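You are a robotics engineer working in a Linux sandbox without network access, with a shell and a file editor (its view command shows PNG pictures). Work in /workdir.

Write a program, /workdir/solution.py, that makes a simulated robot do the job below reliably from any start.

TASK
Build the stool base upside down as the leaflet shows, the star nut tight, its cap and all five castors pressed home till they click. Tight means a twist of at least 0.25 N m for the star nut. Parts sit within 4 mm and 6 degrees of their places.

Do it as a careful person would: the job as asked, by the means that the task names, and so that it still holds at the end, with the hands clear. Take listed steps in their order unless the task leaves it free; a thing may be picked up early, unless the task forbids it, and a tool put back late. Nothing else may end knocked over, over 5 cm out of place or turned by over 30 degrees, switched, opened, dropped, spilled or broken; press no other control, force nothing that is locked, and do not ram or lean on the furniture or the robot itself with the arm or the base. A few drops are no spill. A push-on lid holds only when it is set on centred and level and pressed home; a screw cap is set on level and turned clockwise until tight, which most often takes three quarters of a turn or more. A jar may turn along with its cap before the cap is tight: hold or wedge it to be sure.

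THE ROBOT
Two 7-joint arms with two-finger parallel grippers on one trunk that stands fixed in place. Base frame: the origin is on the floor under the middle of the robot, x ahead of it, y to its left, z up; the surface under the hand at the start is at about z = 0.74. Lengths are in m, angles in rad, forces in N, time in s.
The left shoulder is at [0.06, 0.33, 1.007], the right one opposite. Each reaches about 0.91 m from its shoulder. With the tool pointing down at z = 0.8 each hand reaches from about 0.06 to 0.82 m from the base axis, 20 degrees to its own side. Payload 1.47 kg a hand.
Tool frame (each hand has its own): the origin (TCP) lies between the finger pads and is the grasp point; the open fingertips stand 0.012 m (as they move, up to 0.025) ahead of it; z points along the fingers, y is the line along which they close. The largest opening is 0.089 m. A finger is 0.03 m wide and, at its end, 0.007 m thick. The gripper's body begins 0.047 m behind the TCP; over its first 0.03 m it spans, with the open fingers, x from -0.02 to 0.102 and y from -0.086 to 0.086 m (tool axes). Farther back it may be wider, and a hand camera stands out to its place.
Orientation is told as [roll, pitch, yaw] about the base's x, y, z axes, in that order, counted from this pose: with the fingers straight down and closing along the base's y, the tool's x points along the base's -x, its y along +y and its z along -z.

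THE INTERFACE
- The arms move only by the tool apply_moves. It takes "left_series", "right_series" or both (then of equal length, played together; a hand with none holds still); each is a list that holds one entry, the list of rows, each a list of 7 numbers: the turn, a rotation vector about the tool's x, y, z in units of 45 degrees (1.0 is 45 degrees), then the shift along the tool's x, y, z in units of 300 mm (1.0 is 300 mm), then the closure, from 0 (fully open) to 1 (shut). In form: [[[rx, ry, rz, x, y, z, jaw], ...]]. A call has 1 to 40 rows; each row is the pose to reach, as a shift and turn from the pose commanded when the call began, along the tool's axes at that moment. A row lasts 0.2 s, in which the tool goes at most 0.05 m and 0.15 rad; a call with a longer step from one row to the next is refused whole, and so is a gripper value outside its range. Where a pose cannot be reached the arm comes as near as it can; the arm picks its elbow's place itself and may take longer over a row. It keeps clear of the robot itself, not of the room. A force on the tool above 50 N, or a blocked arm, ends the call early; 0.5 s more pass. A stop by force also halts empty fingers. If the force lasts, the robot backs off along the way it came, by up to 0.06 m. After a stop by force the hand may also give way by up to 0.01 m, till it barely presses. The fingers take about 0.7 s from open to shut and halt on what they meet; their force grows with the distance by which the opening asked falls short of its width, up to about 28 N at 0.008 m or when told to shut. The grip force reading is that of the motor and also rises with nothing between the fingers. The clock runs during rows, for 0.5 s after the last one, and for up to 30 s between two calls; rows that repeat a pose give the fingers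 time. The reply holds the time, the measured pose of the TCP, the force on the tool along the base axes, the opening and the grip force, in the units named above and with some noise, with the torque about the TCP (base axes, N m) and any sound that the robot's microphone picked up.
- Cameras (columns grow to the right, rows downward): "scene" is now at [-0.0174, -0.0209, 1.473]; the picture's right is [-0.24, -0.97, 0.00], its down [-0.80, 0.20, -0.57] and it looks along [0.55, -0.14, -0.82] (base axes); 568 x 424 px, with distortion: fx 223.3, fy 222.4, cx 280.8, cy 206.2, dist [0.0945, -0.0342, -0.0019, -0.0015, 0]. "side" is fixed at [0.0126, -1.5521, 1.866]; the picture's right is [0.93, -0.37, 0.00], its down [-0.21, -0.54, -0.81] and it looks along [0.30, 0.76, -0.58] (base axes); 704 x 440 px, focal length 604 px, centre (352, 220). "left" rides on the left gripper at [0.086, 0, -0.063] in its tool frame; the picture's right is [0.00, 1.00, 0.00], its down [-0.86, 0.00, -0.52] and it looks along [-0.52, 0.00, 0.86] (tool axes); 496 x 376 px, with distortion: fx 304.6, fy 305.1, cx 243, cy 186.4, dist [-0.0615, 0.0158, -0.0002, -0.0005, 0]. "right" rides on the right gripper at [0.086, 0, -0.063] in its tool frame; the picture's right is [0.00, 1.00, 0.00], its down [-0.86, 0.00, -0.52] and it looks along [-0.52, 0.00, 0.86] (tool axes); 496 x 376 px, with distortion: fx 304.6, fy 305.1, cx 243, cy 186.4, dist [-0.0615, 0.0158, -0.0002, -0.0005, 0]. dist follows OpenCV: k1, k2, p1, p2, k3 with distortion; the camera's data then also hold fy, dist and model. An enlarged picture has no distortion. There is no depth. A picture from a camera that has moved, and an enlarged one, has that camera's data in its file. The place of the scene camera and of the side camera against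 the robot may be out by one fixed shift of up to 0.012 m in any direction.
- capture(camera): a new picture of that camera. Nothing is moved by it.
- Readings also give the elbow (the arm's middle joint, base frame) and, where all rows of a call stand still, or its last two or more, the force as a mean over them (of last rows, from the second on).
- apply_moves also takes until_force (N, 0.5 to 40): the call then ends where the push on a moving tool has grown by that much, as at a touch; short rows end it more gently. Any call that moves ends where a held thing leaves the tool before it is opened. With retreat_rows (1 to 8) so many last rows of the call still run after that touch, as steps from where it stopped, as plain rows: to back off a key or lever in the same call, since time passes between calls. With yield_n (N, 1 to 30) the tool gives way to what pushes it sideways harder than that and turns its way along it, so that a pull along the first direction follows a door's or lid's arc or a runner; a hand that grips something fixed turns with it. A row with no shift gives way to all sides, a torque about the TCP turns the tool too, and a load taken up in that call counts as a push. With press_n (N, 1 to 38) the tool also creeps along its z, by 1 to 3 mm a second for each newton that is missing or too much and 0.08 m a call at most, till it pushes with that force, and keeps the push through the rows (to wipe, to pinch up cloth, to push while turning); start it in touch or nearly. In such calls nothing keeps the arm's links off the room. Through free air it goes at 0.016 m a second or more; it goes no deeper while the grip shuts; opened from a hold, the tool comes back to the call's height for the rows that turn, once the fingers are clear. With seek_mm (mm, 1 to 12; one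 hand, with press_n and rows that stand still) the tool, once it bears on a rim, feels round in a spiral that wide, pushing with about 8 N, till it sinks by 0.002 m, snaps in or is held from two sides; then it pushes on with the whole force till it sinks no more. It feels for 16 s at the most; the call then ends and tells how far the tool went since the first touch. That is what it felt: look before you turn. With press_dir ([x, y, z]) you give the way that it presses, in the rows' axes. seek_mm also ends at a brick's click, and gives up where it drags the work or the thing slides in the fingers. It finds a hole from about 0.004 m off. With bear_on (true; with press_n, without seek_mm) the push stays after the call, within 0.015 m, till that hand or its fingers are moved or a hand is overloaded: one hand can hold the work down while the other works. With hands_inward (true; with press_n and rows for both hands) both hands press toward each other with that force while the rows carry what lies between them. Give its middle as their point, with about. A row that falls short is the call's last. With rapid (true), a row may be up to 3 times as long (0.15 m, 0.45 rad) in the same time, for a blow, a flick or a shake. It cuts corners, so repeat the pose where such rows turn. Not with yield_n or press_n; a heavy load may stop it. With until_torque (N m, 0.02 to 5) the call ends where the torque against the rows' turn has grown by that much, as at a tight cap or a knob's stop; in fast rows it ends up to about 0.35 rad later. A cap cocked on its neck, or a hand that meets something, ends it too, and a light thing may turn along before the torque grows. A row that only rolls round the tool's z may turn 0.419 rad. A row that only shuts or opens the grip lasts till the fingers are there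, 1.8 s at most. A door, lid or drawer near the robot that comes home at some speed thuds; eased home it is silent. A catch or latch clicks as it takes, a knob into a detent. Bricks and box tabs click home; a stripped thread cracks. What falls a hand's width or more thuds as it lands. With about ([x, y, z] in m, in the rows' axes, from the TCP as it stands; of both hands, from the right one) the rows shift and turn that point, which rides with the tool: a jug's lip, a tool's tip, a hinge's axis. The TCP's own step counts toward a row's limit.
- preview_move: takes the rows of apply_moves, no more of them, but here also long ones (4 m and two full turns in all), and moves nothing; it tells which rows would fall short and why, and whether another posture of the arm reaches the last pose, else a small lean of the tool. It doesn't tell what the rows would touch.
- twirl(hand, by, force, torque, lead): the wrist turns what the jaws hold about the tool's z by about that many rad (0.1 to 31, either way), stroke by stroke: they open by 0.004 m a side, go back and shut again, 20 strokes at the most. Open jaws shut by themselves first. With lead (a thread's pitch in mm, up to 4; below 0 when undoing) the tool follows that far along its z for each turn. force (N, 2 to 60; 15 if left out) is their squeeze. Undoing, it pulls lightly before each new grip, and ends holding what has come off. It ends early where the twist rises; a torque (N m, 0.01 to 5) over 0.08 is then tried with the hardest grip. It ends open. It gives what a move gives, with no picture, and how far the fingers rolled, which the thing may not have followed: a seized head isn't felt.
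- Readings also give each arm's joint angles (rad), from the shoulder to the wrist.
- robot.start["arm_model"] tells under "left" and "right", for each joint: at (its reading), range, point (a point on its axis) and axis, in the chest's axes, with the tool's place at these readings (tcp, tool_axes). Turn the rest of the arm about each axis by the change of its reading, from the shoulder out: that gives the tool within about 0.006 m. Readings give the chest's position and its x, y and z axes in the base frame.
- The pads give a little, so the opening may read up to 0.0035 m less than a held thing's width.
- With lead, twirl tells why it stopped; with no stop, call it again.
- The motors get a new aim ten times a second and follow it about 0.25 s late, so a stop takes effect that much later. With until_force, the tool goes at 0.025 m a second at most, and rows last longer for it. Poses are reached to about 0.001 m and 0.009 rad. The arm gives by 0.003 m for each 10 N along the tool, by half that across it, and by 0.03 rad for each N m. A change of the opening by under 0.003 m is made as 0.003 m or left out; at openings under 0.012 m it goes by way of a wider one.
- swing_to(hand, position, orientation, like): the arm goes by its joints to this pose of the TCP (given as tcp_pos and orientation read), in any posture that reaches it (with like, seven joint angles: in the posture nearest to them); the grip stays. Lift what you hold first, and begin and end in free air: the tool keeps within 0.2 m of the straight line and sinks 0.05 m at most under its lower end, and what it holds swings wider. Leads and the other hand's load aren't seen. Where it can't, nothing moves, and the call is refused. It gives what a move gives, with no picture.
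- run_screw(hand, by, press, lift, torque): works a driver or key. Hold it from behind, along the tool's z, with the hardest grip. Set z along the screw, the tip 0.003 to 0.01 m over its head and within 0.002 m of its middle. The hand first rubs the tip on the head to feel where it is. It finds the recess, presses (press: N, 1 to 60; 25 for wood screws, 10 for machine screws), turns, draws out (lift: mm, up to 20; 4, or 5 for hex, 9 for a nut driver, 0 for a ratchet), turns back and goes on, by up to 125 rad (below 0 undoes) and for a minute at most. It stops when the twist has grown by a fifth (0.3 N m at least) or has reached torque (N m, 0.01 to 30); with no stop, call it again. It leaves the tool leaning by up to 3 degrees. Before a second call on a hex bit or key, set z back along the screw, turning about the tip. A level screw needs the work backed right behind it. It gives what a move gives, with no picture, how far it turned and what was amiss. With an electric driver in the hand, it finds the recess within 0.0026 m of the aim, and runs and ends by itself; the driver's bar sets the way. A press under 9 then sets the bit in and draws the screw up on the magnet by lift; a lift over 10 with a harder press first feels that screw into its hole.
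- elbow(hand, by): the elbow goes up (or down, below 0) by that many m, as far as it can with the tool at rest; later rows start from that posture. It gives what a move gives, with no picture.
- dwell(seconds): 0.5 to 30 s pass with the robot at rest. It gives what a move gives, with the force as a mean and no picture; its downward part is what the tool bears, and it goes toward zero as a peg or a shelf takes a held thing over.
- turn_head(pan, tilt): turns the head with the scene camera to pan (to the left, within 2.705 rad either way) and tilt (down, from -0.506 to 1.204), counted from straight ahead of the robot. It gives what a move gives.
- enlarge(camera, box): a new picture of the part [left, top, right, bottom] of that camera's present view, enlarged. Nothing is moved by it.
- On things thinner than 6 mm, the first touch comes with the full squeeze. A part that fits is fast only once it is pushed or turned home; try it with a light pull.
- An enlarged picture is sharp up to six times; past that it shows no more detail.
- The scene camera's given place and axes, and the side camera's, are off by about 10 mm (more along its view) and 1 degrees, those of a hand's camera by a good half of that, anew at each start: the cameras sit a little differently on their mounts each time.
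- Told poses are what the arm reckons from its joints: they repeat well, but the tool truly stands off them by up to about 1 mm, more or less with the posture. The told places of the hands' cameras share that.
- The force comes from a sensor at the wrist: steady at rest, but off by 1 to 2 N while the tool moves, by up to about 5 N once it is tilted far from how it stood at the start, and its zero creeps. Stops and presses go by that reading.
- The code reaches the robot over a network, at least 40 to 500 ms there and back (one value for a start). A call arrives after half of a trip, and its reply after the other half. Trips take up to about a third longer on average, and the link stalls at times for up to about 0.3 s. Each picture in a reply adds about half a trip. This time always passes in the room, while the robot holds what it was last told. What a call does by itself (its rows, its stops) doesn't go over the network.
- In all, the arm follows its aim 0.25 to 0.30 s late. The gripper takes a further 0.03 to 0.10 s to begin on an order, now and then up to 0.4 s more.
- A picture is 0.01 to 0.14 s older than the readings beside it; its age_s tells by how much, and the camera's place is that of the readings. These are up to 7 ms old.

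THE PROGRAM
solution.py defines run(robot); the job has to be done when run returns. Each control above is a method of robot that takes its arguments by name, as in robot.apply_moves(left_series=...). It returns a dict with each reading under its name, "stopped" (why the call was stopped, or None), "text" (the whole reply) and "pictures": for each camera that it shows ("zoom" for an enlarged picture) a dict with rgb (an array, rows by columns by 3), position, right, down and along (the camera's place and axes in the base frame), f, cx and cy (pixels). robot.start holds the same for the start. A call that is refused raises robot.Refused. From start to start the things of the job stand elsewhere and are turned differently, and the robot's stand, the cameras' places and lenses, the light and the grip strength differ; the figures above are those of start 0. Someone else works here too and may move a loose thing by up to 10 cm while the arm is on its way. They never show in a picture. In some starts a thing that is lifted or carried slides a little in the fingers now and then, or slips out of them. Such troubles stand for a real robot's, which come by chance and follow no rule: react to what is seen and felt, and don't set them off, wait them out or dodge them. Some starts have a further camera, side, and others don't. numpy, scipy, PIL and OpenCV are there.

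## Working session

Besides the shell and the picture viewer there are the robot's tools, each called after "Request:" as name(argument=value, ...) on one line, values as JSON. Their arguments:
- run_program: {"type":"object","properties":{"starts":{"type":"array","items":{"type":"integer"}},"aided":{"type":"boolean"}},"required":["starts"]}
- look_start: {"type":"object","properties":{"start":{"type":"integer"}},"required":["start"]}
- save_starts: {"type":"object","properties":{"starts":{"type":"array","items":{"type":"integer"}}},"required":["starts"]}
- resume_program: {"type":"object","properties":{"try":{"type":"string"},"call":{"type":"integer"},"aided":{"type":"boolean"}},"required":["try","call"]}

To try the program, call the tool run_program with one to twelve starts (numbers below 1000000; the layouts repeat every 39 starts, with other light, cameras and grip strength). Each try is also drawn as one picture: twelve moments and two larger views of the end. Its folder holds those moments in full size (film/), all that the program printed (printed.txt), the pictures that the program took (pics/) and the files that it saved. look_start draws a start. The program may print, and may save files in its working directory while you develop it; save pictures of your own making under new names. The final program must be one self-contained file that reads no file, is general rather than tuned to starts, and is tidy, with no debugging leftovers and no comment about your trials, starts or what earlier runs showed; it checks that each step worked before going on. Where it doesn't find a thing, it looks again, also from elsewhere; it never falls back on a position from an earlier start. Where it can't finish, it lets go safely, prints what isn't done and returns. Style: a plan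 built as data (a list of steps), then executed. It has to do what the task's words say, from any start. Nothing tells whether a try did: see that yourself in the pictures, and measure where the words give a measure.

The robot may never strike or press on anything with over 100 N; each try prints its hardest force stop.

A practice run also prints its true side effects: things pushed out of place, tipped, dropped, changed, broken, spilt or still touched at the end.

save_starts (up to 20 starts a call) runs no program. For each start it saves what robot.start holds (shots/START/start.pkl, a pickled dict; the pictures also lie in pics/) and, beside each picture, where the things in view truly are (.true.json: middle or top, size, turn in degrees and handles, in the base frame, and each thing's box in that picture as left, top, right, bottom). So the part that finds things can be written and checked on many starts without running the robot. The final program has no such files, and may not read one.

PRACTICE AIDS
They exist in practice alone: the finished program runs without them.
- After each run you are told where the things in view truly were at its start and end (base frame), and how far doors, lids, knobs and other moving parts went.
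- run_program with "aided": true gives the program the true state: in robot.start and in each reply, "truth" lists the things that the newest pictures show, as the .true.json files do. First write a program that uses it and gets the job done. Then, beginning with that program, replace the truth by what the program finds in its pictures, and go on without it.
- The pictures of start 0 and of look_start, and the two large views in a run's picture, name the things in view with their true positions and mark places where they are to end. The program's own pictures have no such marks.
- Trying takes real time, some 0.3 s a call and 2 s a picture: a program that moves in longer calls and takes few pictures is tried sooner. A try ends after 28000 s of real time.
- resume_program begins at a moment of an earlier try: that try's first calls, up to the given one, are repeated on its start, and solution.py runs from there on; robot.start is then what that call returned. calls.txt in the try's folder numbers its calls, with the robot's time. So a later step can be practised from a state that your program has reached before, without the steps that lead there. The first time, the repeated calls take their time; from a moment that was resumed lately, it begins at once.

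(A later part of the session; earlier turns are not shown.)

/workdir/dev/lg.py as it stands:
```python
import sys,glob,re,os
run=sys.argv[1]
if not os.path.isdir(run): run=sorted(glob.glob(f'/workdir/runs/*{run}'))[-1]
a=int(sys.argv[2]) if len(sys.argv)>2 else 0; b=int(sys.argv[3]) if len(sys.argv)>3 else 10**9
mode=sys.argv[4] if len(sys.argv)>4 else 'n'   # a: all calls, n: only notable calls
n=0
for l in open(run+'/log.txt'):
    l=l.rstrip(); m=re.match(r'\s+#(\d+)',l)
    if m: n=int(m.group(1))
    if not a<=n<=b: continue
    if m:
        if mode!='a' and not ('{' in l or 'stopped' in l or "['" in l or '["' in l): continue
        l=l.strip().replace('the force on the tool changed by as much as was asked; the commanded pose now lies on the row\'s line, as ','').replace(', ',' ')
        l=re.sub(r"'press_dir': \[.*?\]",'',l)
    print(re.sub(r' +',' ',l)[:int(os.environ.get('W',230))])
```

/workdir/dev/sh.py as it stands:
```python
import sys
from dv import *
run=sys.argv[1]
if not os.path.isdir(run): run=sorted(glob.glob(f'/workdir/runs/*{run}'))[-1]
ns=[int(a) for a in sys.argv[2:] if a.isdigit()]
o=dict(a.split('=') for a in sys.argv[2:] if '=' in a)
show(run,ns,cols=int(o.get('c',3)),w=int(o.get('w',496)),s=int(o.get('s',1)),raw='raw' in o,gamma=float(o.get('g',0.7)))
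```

Request:
run_program(starts=[8])

```text
start 8: the program ran to its end; ended at 1201 s after 398 calls; force stops 0; side effects: sb castor3 on the floor; picture: runs/013_start8/film.png
truly, at the start (base frame, m): base hub middle [0.559, 0.015, 0.778], turned -113.0 degrees; base leg middle [0.391, 0.383, 0.759], turned 93.0 degrees; base leg middle [0.471, 0.421, 0.759], turned 81.0 degrees; base leg middle [0.586, 0.477, 0.759], turned 94.0 degrees; base leg middle [0.687, 0.169, 0.759], turned -99.0 degrees; base leg middle [0.51, 0.162, 0.759], turned 0.0 degrees; clamp plate middle [0.684, -0.413, 0.747], turned -173.0 degrees; hub washer middle [0.754, 0.371, 0.759], turned -85.0 degrees; star nut middle [0.665, 0.333, 0.747], turned 176.0 degrees; thread cap middle [0.758, 0.131, 0.746], turned -139.0 degrees; grey castor middle [0.488, -0.448, 0.764], turned -155.0 degrees; grey castor middle [0.688, -0.132, 0.764], turned 65.0 degrees; grey castor middle [0.405, -0.097, 0.764], turned 89.0 degrees; grey castor middle [0.731, 0.004, 0.764], turned 78.0 degrees; grey castor middle [0.759, -0.124, 0.764], turned -175.0 degrees; castor block middle [0.496, -0.275, 0.754], turned -90.0 degrees
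truly, at the end (base frame, m): base hub middle [0.529, 0.053, 0.778], turned 4.0 degrees; base leg middle [0.559, 0.17, 0.759], turned 77.0 degrees; base leg middle [0.579, -0.057, 0.759], turned -67.0 degrees; base leg middle [0.651, 0.063, 0.759], turned 5.0 degrees; base leg middle [0.429, 0.116, 0.759], turned 149.0 degrees; base leg middle [0.441, -0.025, 0.759], turned -139.0 degrees; clamp plate middle [0.532, 0.053, 0.785], turned -46.0 degrees; hub washer middle [0.532, 0.053, 0.792], turned -96.0 degrees; star nut middle [0.532, 0.053, 0.801], turned 64.0 degrees; thread cap middle [0.532, 0.053, 0.815], turned -77.0 degrees; grey castor middle [0.488, -0.448, 0.764], turned -155.0 degrees; grey castor middle [0.685, -0.136, 0.764], turned 78.0 degrees; grey castor middle [0.79, 0.071, 0.024], turned 165.0 degrees; grey castor middle [0.745, -0.062, 0.764], turned 114.0 degrees; grey castor middle [0.76, -0.126, 0.764], turned -174.0 degrees; castor block middle [0.496, -0.275, 0.754], turned -90.0 degrees
screw on the star nut: the base is not where it was seen
press on the cap: the left hand did not get where it was sent (None)
press on the cap: no cap was found
not done: ['press on the cap', 'press in the five castors']
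```

```bash
cd /workdir/dev; n=$(grep -m1 'STATE.*lay_the_washer' ../runs/013_start8/log.txt | cut -d' ' -f2); W=420 python3 lg.py 013_start8 $n 400 | grep -v -e '^found'  -e 'until_force.: 6' | sed -e 's/| left_.*| right_elbow[^|]*|//' | cut -c1-330 | head -90
```

```text
core [ 0.28 0.09 0.05 -0.05 -0.04 3.59] 0.6217
STATE 217 plate_done real 526
STATE 217 lay_the_washer_o real 526
plan washer [0.7556 0.3704 0.7593] 0.4523
examine washer [0.7553 0.3702 0.7594] 0 0.7191
 leaning [0.7552 0.3701 0.7597] 1 0.7253
plan washer [0.7553 0.3702 0.7594] 0.444
pick washer left cost 0.444 lean 0.00477 0 open 0.044 [0. 0. 0.0207]
hover [-0.41 -0.16 -0.61 0.07 -0.14 0.02] 0.7356
load [ 1.34 -0.25 -0.76 -18.57 -3.26 -0.94] 0.779
load [ 0.08 -0.14 -0.25 -2.87 10.16 -0.23] 0.7338
core [ -0.12 -1.37 -0.13 -0.02 -0.01 -19.92] 0.6072
line up [ 1.8 1.77 12.93] [ 0.37 -0.73 0. ]
load [ 0.14 -0.14 -0.29 -2.02 7.42 0.2 ] 0.7771
core [ 0.33 0.11 -0.04 0. -0.05 2.9 ] 0.6242
line up [-0.3 0.65 5.92] [ 0.25 -0.47 -0. ]
load [-0.1 -0.05 0.09 -2.21 0.26 0.44] 0.7947
core [ 0.15 0.04 -0.02 -0.11 -0.04 -3.8 ] 0.6408
line up [ 0.38 -0.38 -0.35] [ 0.04 -0.07 0. ]
load [-0.08 0.02 0.3 1.44 -9.73 0.05] 0.747
core [ 0.12 -0.23 -0.16 -0.04 -0.06 2.15] 0.6396
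line up [-0.93 -0.45 -0.78] [-0.19 0.46 -0. ]
#248 t=481.7 l apply {'until_force': 4} [0.5398 0.0489 0.8168] F [1.1 -0.5 2.4] M [-0.03 0.03 -0.01] gap 0.0297 28.2
short 0.005
STATE 249 washer_in real 607
core [ 0.25 -0.35 0.06 -0.07 0.25 14.77] 0.5912
STATE 252 washer_done real 620
STATE 252 screw_on_the_sta real 620
plan nut [0.6658 0.3319 0.7469] 0.04631
examine nut [0.6658 0.3318 0.7468] 0 0.6243
 leaning [0.6659 0.3317 0.7457] 1 0.6907
plan nut [0.6659 0.3317 0.7457] 0.0568
pick nut left cost 0.0568 lean 0.8286 0 open 0.056 [ 0. -0.0011 0.0257]
hover [ 0.01 -0.03 0.54 0.1 -0.08 0.2 ] 0.6938
load [-0.18 1.79 -0.55 0.49 -8.17 0.94] 0.6422
load [ 0.03 0. 0.12 0.34 -6.91 2.44] 0.694
core [-0.38 0.02 -0.02 -0. 0.02 -6.45] 0.6136
line up [ 0.71 -0.69 12.23] [ 0.35 -0.3 -0. ]
load [-0.05 -0.05 0.06 0.11 -0.34 0.4 ] 0.6739
core [ 0.07 -0.18 0.09 0.03 0.08 2.16] 0.6414
line up [0.81 0.29 6.14] [-0.17 -0.19 -0. ]
load [ 0.01 -0. 0.02 0.01 -1.25 -0.85] 0.6924
core [-0.19 -0.02 0.11 -0.01 0.04 5.9 ] 0.639
line up [-0.56 0.14 0.24] [ 0.07 0.22 -0. ]
load [-0.03 0.02 0.02 -0.24 -1.39 -0.84] 0.6773
core [ 0.09 -0.05 0.13 -0.02 0.03 2.84] 0.646
line up [ 0.35 -0.84 -0.9 ] [ 0.15 0.18 -0. ]
#281 t=535.8 l apply {'until_force': 4} [0.5403 0.0495 0.8274] F [0.2 -0.3 0.9] M [0.05 0.1 -0.03] gap 0.042 27.7 stopped in row 11 (left hand): far along as the tool got
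short 0.008855
STATE 282 nut_in real 686
#283 t=538.2 l apply {'press_n': 5 } [0.5404 0.0495 0.8273] F [-1.2 0.8 4.0] M [0.05 0.13 -0.02] gap 0.042 28
short 0.00923 j7 -1.351 ['stopped', 'text', 't', 'chest position', 'chest axes', 'head pan, tilt', 'pictures']
#284 t=540.5 l apply {'press_n': 5} [0.5406 0.0493 0.8271] F [-1.8 0.4 5.5] M [0.27 0.25 0.03] gap 0.042 27.9
short 0.009228 j7 -1.988 ['stopped', 'text', 't', 'chest position', 'chest axes', 'head pan, tilt', 'pictures']
#285 t=542.9 l apply {'press_n': 5} [0.5406 0.0491 0.8269] F [-1.4 -1.0 4.6] M [0.31 0.09 0.01] gap 0.042 28
short 0.009223 j7 -2.63 ['stopped', 'text', 't', 'chest position', 'chest axes', 'head pan, tilt', 'pictures']
load [ -0.08 -0.23 -0.36 -13.62 11.5 0.73] 0.6737
short 0.00892 j7 -2.63 []
#287 t=571.3 l twirl {'by': 6.3 'force': 15 'torque': 0.35 'lead': 1.5} [0.5407 0.0481 0.8264] F [0.1 -0.1 0.2] M [0.01 0.01 -0.02] gap 0.0616 0 ['fingers rolled: 6.301' 'strokes: 3']
r_gap: 0.0493 | right_grip_force: 0.0 | right_joint angles: [-0.639, -0.831, -0.216, 2.532, 0.009, 1.124, -0.513] | right_elbow: [-0.0931, -0.2309, 1.242] | chest position: [-0.0, -0.0, 1.0068] | chest axes: [[1.0, 0.0, 0.0], [0.0, 1.0, 0.0], [0.0, 0.0, 1.0]] | head pan, tilt: [-0.014, 0.918] | fingers rolled: 6.301 | strokes: 3
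nut z 0.06043 yaw 11.97 0.7275 rel -0.0008991 off [-0.9713 0.8973]
#289 t=600.6 l twirl {'by': 6.3 'force': 15 'torque': 0.35 'lead': 1.5} [0.5408 0.0485 0.8244] F [0.1 0.4 0.2] M [-0.06 0.01 -0.01] gap 0.0616 0.1 ['fingers rolled: 6.301' 'strokes: 3']
r_gap: 0.0493 | right_grip_force: 0.0 | right_joint angles: [-0.639, -0.831, -0.216, 2.532, 0.009, 1.124, -0.513] | right_elbow: [-0.0931, -0.2309, 1.242] | chest position: [-0.0, -0.0, 1.0068] | chest axes: [[1.0, 0.0, 0.0], [0.0, 1.0, 0.0], [0.0, 0.0, 1.0]] | head pan, tilt: [-0.014, 0.918] | fingers rolled: 6.301 | strokes: 3
nut z 0.05898 yaw 10.96 0.7372 rel -0.0005098 off [-1.0362 0.2232]
#291 t=629.8 l twirl {'by': 6.3 'force': 15 'torque': 0.35 'lead': 1.5} [0.5405 0.0484 0.8242] F [0.2 0.3 0.1] M [-0.07 0.04 -0.01] gap 0.0616 0 ['fingers rolled: 6.301' 'strokes: 3']
r_gap: 0.0493 | right_grip_force: 0.0 | right_joint angles: [-0.639, -0.831, -0.216, 2.532, 0.009, 1.124, -0.513] | right_elbow: [-0.0931, -0.2309, 1.242] | chest position: [-0.0, -0.0, 1.0068] | chest axes: [[1.0, 0.0, 0.0], [0.0, 1.0, 0.0], [0.0, 0.0, 1.0]] | head pan, tilt: [-0.014, 0.918] | fingers rolled: 6.301 | strokes: 3
nut z 0.05762 yaw 10.37 0.7469 rel -0.00184 off [-0.5206 0.2618]
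#294 t=660.2 l twirl {'by': 6.3 'force': 15 'torque': 0.35 'lead': 1.5} [0.5408 0.0495 0.8208] F [-0.1 0.2 -0.2] M [-0.05 -0.01 -0.01] gap 0.0616 0.1 ['fingers rolled: 6.301' 'strokes: 3']
r_gap: 0.0493 | right_grip_force: 0.1 | right_joint angles: [-0.639, -0.831, -0.216, 2.532, 0.009, 1.124, -0.513] | right_elbow: [-0.0931, -0.2309, 1.242] | chest position: [-0.0, -0.0, 1.0068] | chest axes: [[1.0, 0.0, 0.0], [0.0, 1.0, 0.0], [0.0, 0.0, 1.0]] | head pan, tilt: [-0.014, 0.918] | fingers rolled: 6.301 | strokes: 3
nut z 0.05587 yaw 8.946 0.7494 rel -8.705e-05 off [-0.9134 -0.6593]
#296 t=689.4 l twirl {'by': 6.3 'force': 15 'torque': 0.35 'lead': 1.5} [0.5399 0.0497 0.8207] F [0.4 0.4 0.1] M [-0.08 0.07 -0.01] gap 0.0616 0 ['fingers rolled: 6.301' 'strokes: 3']
r_gap: 0.0493 | right_grip_force: 0.1 | right_joint angles: [-0.637, -0.831, -0.216, 2.532, 0.009, 1.124, -0.511] | right_elbow: [-0.0931, -0.2309, 1.242] | chest position: [-0.0, -0.0, 1.0068] | chest axes: [[1.0, 0.0, 0.0], [0.0, 1.0, 0.0], [0.0, 0.0, 1.0]] | head pan, tilt: [-0.014, 0.918] | fingers rolled: 6.301 | strokes: 3
nut z 0.0546 yaw 8.103 0.753 rel -0.0009825 off [ 0.3691 -0.1523]
#298 t=729.6 l twirl {'by': 6.3 'force': 15 'torque': 0.35 'lead': 1.5} [0.5402 0.0491 0.8195] F [0.2 0.1 -0.1] M [-0.03 0.04 -0.02] gap 0.0616 0.1 ['heard: thud thud' 'fingers rolled: 6.301' 'strokes: 5']
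t_grip_force: 0.1 | right_joint angles: [-0.637, -0.831, -0.216, 2.532, 0.009, 1.124, -0.511] | right_elbow: [-0.0931, -0.2309, 1.242] | chest position: [-0.0, -0.0, 1.0068] | chest axes: [[1.0, 0.0, 0.0], [0.0, 1.0, 0.0], [0.0, 0.0, 1.0]] | head pan, tilt: [-0.014, 0.918] | heard: thud, thud | fingers rolled: 6.301 | strokes: 5
nut z 0.05308 yaw 40.61 0.6892 rel -0.001398 off [-0.1914 0.2517]
#300 t=759.2 l twirl {'by': 6.3 'force': 15 'torque': 0.35 'lead': 1.5} [0.5407 0.0493 0.8189] F [0.2 0.4 -0.3] M [-0.08 0.04 -0.03] gap 0.0619 0.1 ['fingers rolled: 6.301' 'strokes: 3']
r_gap: 0.0493 | right_grip_force: 0.0 | right_joint angles: [-0.637, -0.831, -0.216, 2.532, 0.009, 1.124, -0.511] | right_elbow: [-0.0931, -0.2309, 1.242] | chest position: [-0.0, -0.0, 1.0068] | chest axes: [[1.0, 0.0, 0.0], [0.0, 1.0, 0.0], [0.0, 0.0, 1.0]] | head pan, tilt: [-0.014, 0.918] | fingers rolled: 6.301 | strokes: 3
nut z 0.05434 yaw 57.6 0.7179 rel 0.000304 off [2.681 0.1631]
#302 t=789.5 l twirl {'by': 6.3 'force': 15 'torque': 0.35 'lead': 1.5} [0.5409 0.0492 0.8191] F [0.0 0.3 0.0] M [-0.07 0.01 -0.02] gap 0.0599 0 ['fingers rolled: 6.301' 'strokes: 3']
r_gap: 0.0493 | right_grip_force: 0.1 | right_joint angles: [-0.637, -0.831, -0.216, 2.532, 0.009, 1.124, -0.511] | right_elbow: [-0.0931, -0.2309, 1.242] | chest position: [-0.0, -0.0, 1.0068] | chest axes: [[1.0, 0.0, 0.0], [0.0, 1.0, 0.0], [0.0, 0.0, 1.0]] | head pan, tilt: [-0.014, 0.918] | fingers rolled: 6.301 | strokes: 3
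nut z 0.05435 yaw 60.09 0.7153 rel 0.0004209 off [ 2.5509 -1.0547]
#304 t=818.5 l twirl {'by': 6.3 'force': 15 'torque': 0.35 'lead': 1.5} [0.5411 0.0474 0.8192] F [0.1 0.4 -0.2] M [-0.09 0.02 -0.02] gap 0.0599 0.1 ['fingers rolled: 6.301' 'strokes: 3']
r_gap: 0.0493 | right_grip_force: 0.0 | right_joint angles: [-0.637, -0.831, -0.218, 2.532, 0.009, 1.124, -0.511] | right_elbow: [-0.0931, -0.2309, 1.242] | chest position: [-0.0, -0.0, 1.0068] | chest axes: [[1.0, 0.0, 0.0], [0.0, 1.0, 0.0], [0.0, 0.0, 1.0]] | head pan, tilt: [-0.014, 0.918] | fingers rolled: 6.301 | strokes: 3
nut z 0.05401 yaw 60.47 0.7626 rel -0.0001657 off [ 2.0461 -0.1608]
#306 t=847.6 l twirl {'by': 6.3 'force': 15 'torque': 0.35 'lead': 1.5} [0.5413 0.0481 0.8188] F [0.4 0.4 -0.4] M [-0.08 0.06 -0.02] gap 0.0599 0 ['fingers rolled: 6.301' 'strokes: 3']
r_gap: 0.0493 | right_grip_force: 0.0 | right_joint angles: [-0.637, -0.831, -0.218, 2.532, 0.009, 1.124, -0.511] | right_elbow: [-0.0931, -0.2309, 1.242] | chest position: [-0.0, -0.0, 1.0068] | chest axes: [[1.0, 0.0, 0.0], [0.0, 1.0, 0.0], [0.0, 0.0, 1.0]] | head pan, tilt: [-0.014, 0.918] | fingers rolled: 6.301 | strokes: 3
nut z 0.05501 yaw 59.72 0.6882 rel 0.001173 off [ 2.4009 -0.9498]
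#308 t=876.6 l twirl {'by': 6.3 'force': 15 'torque': 0.35 'lead': 1.5} [0.5429 0.0474 0.8195] F [0.2 0.5 -0.2] M [-0.1 0.05 -0.03] gap 0.0591 0.1 ['fingers rolled: 6.301' 'strokes: 3']
r_gap: 0.0493 | right_grip_force: 0.0 | right_joint angles: [-0.637, -0.831, -0.218, 2.532, 0.007, 1.124, -0.511] | right_elbow: [-0.0931, -0.2309, 1.242] | chest position: [-0.0, -0.0, 1.0068] | chest axes: [[1.0, 0.0, 0.0], [0.0, 1.0, 0.0], [0.0, 0.0, 1.0]] | head pan, tilt: [-0.014, 0.918] | fingers rolled: 6.301 | strokes: 3
```

```bash
cd /workdir/dev; W=230 python3 lg.py 013_start8 328 400 | grep -v -e '^found'  -e 'until_force.: 6' -e joint -e '^core' | head -40; ls ../runs/013_start8/v03[3-9]*
```

```text
TROUBLE screw on the star nut the base is not where it was seen
resurvey [-9.2 4.9 0.1 -0.1 -0.3 54.5] 0.4748
STATE 348 press_on_the_cap real 1788
plan cap [0.7587 0.1305 0.7459] None
examine cap [0.7584 0.1302 0.7459] 0 0.5725
 leaning [0.7589 0.1305 0.7451] 4 0.64
plan cap [0.7589 0.1305 0.7451] 2.505
pick cap left cost 2.505 lean 4.437 0 open 0.032 [0. 0. 0.0285]
hover [-0.06 -0.18 -0.08 -0.06 -0.02 -0.77] 0.6638
load [ -0.75 -0.09 2.49 3.78 -84.09 1.38] 0.6951
load [-1.25 -0.05 -0.12 2.3 48.95 0.82] 0.6755
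line up [ 0.26 0.46 12.16] [ 2.31 -1.87 0. ]
load [-0.22 0.02 0.07 1.93 6.08 0.51] 0.6525
line up [ 0.72 -0.27 5.96] [0.12 0.1 0. ]
load [ 0.19 0.1 -0.08 2.25 -4.4 0.66] 0.6506
line up [-0.22 -0.35 0.04] [0.02 0.34 0. ]
#374 t=1159.1 l apply {'until_force': 4} [0.5313 0.0534 0.842] F [0.5 -1.4 0.4] M [-0.09 -0.04 -0.03] gap 0.0176 27.8 stopped in row 7 (left hand): far along as the tool got
short 0.003971
STATE 375 cap_in real 1860
#376 t=1163.8 l apply {'press_n': 28 } [0.5323 0.0516 0.8333] F [-8.9 2.4 27.1] M [-0.11 0.27 -0.04] gap 0.0176 28.2 ['heard: snap']
short -0.004713
load [7.19 0.39 0.21 1.74 3.21 0.3 ] 0.6605
short -0.004858
TROUBLE press on the cap the left hand did not get where it was sent (None)
resurvey [ 0.1 0.7 0. -0. -0.2 6.5] 0.4138
STATE 398 press_on_the_cap real 1923
TROUBLE press on the cap no cap was found
../runs/013_start8/v0332.pkl
../runs/013_start8/v0334.pkl
../runs/013_start8/v0336.pkl
../runs/013_start8/v0338.pkl
../runs/013_start8/v0342.pkl
../runs/013_start8/v0344.pkl
../runs/013_start8/v0346.pkl
../runs/013_start8/v0348.pkl
../runs/013_start8/v0352.pkl
../runs/013_start8/v0356.pkl
../runs/013_start8/v0360.pkl
../runs/013_start8/v0365.pkl
../runs/013_start8/v0369.pkl
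../runs/013_start8/v0371.pkl
../runs/013_start8/v0373.pkl
../runs/013_start8/v0375.pkl
../runs/013_start8/v0377.pkl
../runs/013_start8/v0383.pkl
../runs/013_start8/v0385.pkl
../runs/013_start8/v0387.pkl
../runs/013_start8/v0389.pkl
../runs/013_start8/v0392.pkl
../runs/013_start8/v0394.pkl
../runs/013_start8/v0396.pkl
../runs/013_start8/v0398.pkl
```

```bash
cd /workdir/dev; W=200 python3 lg.py 013_start8 376 381 a;  W=200 python3 lg.py 013_start8 324 333 a | grep '^#' | cut -c1-220; python3 sh.py 013_start8 249 282 356 365 375 377
```

```text
#376 t=1163.8 l apply {'press_n': 28 } [0.5323 0.0516 0.8333] F [-8.9 2.4 27.1] M [-0.11 0.27 -0.04] gap 0.0176 28.2 ['heard: snap']
, 2.536, 0.005, 1.119, -0.511] | right_elbow: [-0.0941, -0.2311, 1.242] | left joints allow a turn about the tool's z of: [6.283, -1.047] | chest position: [-0.0006, -0.0, 1.0069] | chest axes: [[1.0,
short -0.004713
#377 look l [-0.4 1. 0. -0.2 -0.3 0.7]
load [7.19 0.39 0.21 1.74 3.21 0.3 ] 0.6605
short -0.004858
#378 t=1166.5 l apply [0.5333 0.0518 0.8333] F [-0.2 0.0 -0.1] M [-0.02 -0.01 -0.02] gap 0.0269 0
#379 t=1168.2 l apply [0.5304 0.0538 0.8661] F [-0.4 0.0 -0.2] M [-0.02 -0.05 -0.03] gap 0.0269 0.1
TROUBLE press on the cap the left hand did not get where it was sent (None)
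#380 t=1170.5 l apply [0.5311 0.0543 0.9267] F [0.0 0.2 -0.2] M [-0.04 0.01 -0.03] gap 0.0269 0.1
#381 t=1172.2 l apply [0.531 0.0543 0.9264] F [-0.3 0.2 -0.3] M [-0.04 -0.03 -0.03] gap 0.0888 0
#324 t=1054.6 l apply {'until_torque': 0.4} [0.5328 0.049 0.8196] F [-1.7 0.2 0.6] M [0.07 0.33 0.08] gap 0.04 27.7
#325 t=1056.6 l dwell {'seconds': 1} [0.5329 0.049 0.8196] F [-2.4 0.0 0.3] M [0.04 0.26 0.03] gap 0.04 26.8
#326 t=1058.2 l apply [0.533 0.0495 0.8196] F [0.1 -0.1 -0.2] M [0.0 0.02 -0.02] gap 0.0493 0.1
#327 t=1059.9 l apply [0.5329 0.0498 0.8698] F [0.1 0.0 -0.2] M [-0.03 0.02 -0.03] gap 0.0493 0.2
#328 look l [-0. -1. -0.2 10.2 1.5 0.6]
#329 t=1063.0 l apply [0.5323 0.0493 0.9298] F [0.2 0.2 -0.2] M [-0.05 0.04 -0.02] gap 0.0493 0.1
#330 t=1064.7 l apply [0.5323 0.0493 0.9296] F [0.1 0.4 -0.3] M [-0.09 0.03 -0.02] gap 0.0888 0
#331 t=1068.1 l swing [0.3656 0.0801 1.0531] F [0.1 0.2 0.1] M [-0.06 0.01 -0.04] gap 0.0888 0.1
#332 look l [ 1. 0.4 0.4 1.4 -0.3 1.4]
#333 t=1071.5 l swing [0.6456 0.08 1.0534] F [0.0 0.0 0.0] M [-0.03 -0.01 -0.01] gap 0.0888 0
```

View /workdir/dev/m.png

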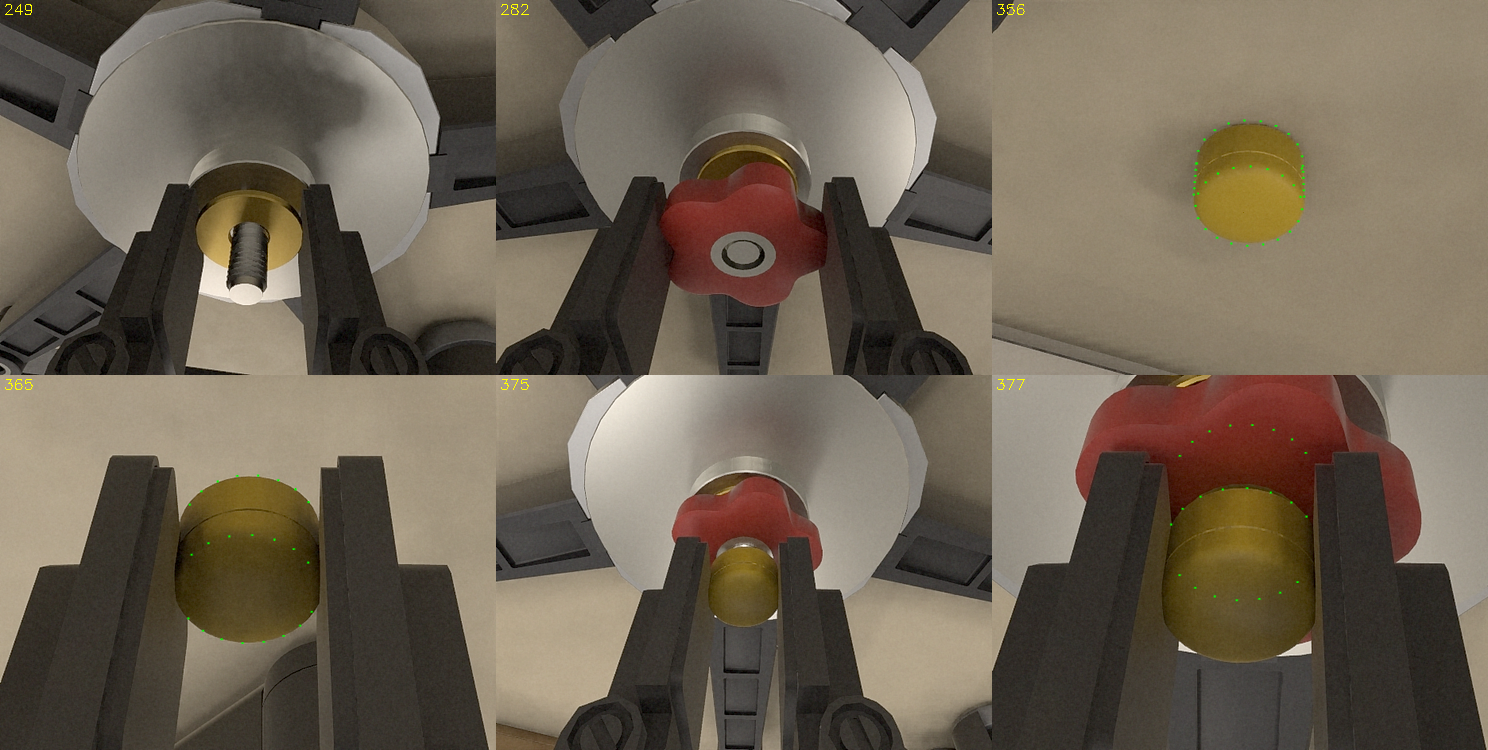

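```bash
cd /workdir/runs; for d in 007_*; do ls -l --time-style=full-iso $d | awk 'NR>1{print $7}' | sort | sed -n '1p;$p' | tr '\n' ' '; echo $d; done; grep STATE 013_start8/log.txt | cut -d' ' -f2,3,5 | tr '\n' ';'; grep -o '^ *#[0-9]* t=[0-9.]*' 013_start8/log.txt | awk 'NR%25==1' | tr -d '\n'; ps aux --sort=-%cpu | head -5 | cut -c1-200
```

```text
00:00:00.000000000 12:11:55.809257674 007_start0
00:00:00.000000000 12:11:31.317256779 007_start10
00:00:00.000000000 12:11:36.749256978 007_start14
00:00:00.000000000 12:11:33.081256844 007_start16
00:00:00.000000000 12:11:31.625256790 007_start2
00:00:00.000000000 12:12:00.573257848 007_start6
39 set_the_hub_wher 96;39 set_the_hub_wher 97;59 drop_the_five_le 132;78 leg_in 165;81 leg_done 168;81 drop_the_five_le 168;105 leg_in 265;108 leg_done 270;108 drop_the_five_le 270;131 leg_in 322;134 leg_done 327;134 drop_the_five_le 327;156 leg_in 377;159 leg_done 382;159 drop_the_five_le 382;182 leg_in 439;185 leg_done 445;185 lay_the_clamp_pl 445;214 plate_in 521;217 plate_done 526;217 lay_the_washer_o 526;249 washer_in 607;252 washer_done 620;252 screw_on_the_sta 620;282 nut_in 686;348 press_on_the_cap 1788;375 cap_in 1860;398 press_on_the_cap 1923;    #1 t=3.4    #45 t=112.4    #80 t=179.3    #115 t=255.8    #151 t=313.7    #188 t=379.8    #222 t=440.4    #258 t=497.2    #296 t=689.4    #337 t=1078.1    #374 t=1159.1USER       PID %CPU %MEM    VSZ   RSS TTY      STAT START   TIME COMMAND
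agent     2734  9.0  0.0   5888  3164 ?        S    14:01   0:00 bash /dev/fd/3
root         1  0.3  0.3  65076 13068 ?        S<Ll 11:49   0:23 /process_api --firecracker-init --addr 0.0.0.0:2024 --max-ws-buffer-size 32768 --block-local-connections --log-vsock-port 5002 --contro
root      2544  0.2  0.0      0     0 ?        I    13:57   0:00 [kdamond.0]
```

```bash
cd /workdir/dev; ls -la . src; wc -l src/*.py
```

```text
.:
total 5184
drwxr-xr-x 3 agent agent    4096 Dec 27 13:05 .
drwxr-xr-x 7 agent agent    4096 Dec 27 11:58 ..
-rw-r--r-- 1 agent agent    1452 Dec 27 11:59 base0.py
-rw-r--r-- 1 agent agent     339 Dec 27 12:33 build.py
-rw-r--r-- 1 agent agent    1514 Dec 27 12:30 dv.py
-rw-r--r-- 1 agent agent    1019 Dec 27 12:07 exp1.py
-rw-r--r-- 1 agent agent     335 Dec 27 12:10 exp2.py
-rw-r--r-- 1 agent agent    1455 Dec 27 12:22 exp3.py
-rw-r--r-- 1 agent agent     414 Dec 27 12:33 exp4.py
-rw-r--r-- 1 agent agent    1373 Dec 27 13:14 exp5.py
-rw-r--r-- 1 agent agent    2171 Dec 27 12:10 exp_lib.py
-rw-r--r-- 1 agent agent     805 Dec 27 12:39 lg.py
-rw-r--r-- 1 agent agent 1632143 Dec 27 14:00 m.png
-rw-r--r-- 1 agent agent 1813905 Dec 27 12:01 m1.png
-rw-r--r-- 1 agent agent 1746340 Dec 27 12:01 m2.png
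-rw-r--r-- 1 agent agent    8234 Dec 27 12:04 meas.py
-rw-r--r-- 1 agent agent    1343 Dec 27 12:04 meas1.pkl
-rw-r--r-- 1 agent agent    3467 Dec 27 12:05 meas2.py
-rw-r--r-- 1 agent agent     786 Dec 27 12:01 mont.py
-rw-r--r-- 1 agent agent     997 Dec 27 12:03 rect.py
-rw-r--r-- 1 agent agent     347 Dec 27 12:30 sh.py
drwxr-xr-x 2 agent agent    4096 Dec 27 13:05 src
-rw-r--r-- 1 agent agent    7012 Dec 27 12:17 t.log
-rw-r--r-- 1 agent agent    1379 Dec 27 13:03 t.py
-rw-r--r-- 1 agent agent     424 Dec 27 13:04 t2.py
-rw-r--r-- 1 agent agent     297 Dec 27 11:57 truth.py

src:
total 124
drwxr-xr-x 2 agent agent  4096 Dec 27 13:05 .
drwxr-xr-x 3 agent agent  4096 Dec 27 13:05 ..
-rw-r--r-- 1 agent agent  2934 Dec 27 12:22 10_head.py
-rw-r--r-- 1 agent agent  4120 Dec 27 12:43 15_debug.py
-rw-r--r-- 1 agent agent  9069 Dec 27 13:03 20_shapes.py
-rw-r--r-- 1 agent agent 11105 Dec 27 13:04 30_vision.py
-rw-r--r-- 1 agent agent 14820 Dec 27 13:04 35_bench.py
-rw-r--r-- 1 agent agent  3659 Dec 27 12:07 40_arms.py
-rw-r--r-- 1 agent agent 10081 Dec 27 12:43 45_hands.py
-rw-r--r-- 1 agent agent 12676 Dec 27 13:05 50_plan.py
-rw-r--r-- 1 agent agent 11004 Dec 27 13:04 60_seeing.py
-rw-r--r-- 1 agent agent  4570 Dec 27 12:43 70_handling.py
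-rw-r--r-- 1 agent agent  7180 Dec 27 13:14 80_steps.py
-rw-r--r-- 1 agent agent  1936 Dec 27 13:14 90_run.py
  113 src/10_head.py
   81 src/15_debug.py
  184 src/20_shapes.py
  206 src/30_vision.py
  307 src/35_bench.py
   67 src/40_arms.py
  199 src/45_hands.py
  248 src/50_plan.py
  206 src/60_seeing.py
   91 src/70_handling.py
  148 src/80_steps.py
   55 src/90_run.py
 1905 total
```

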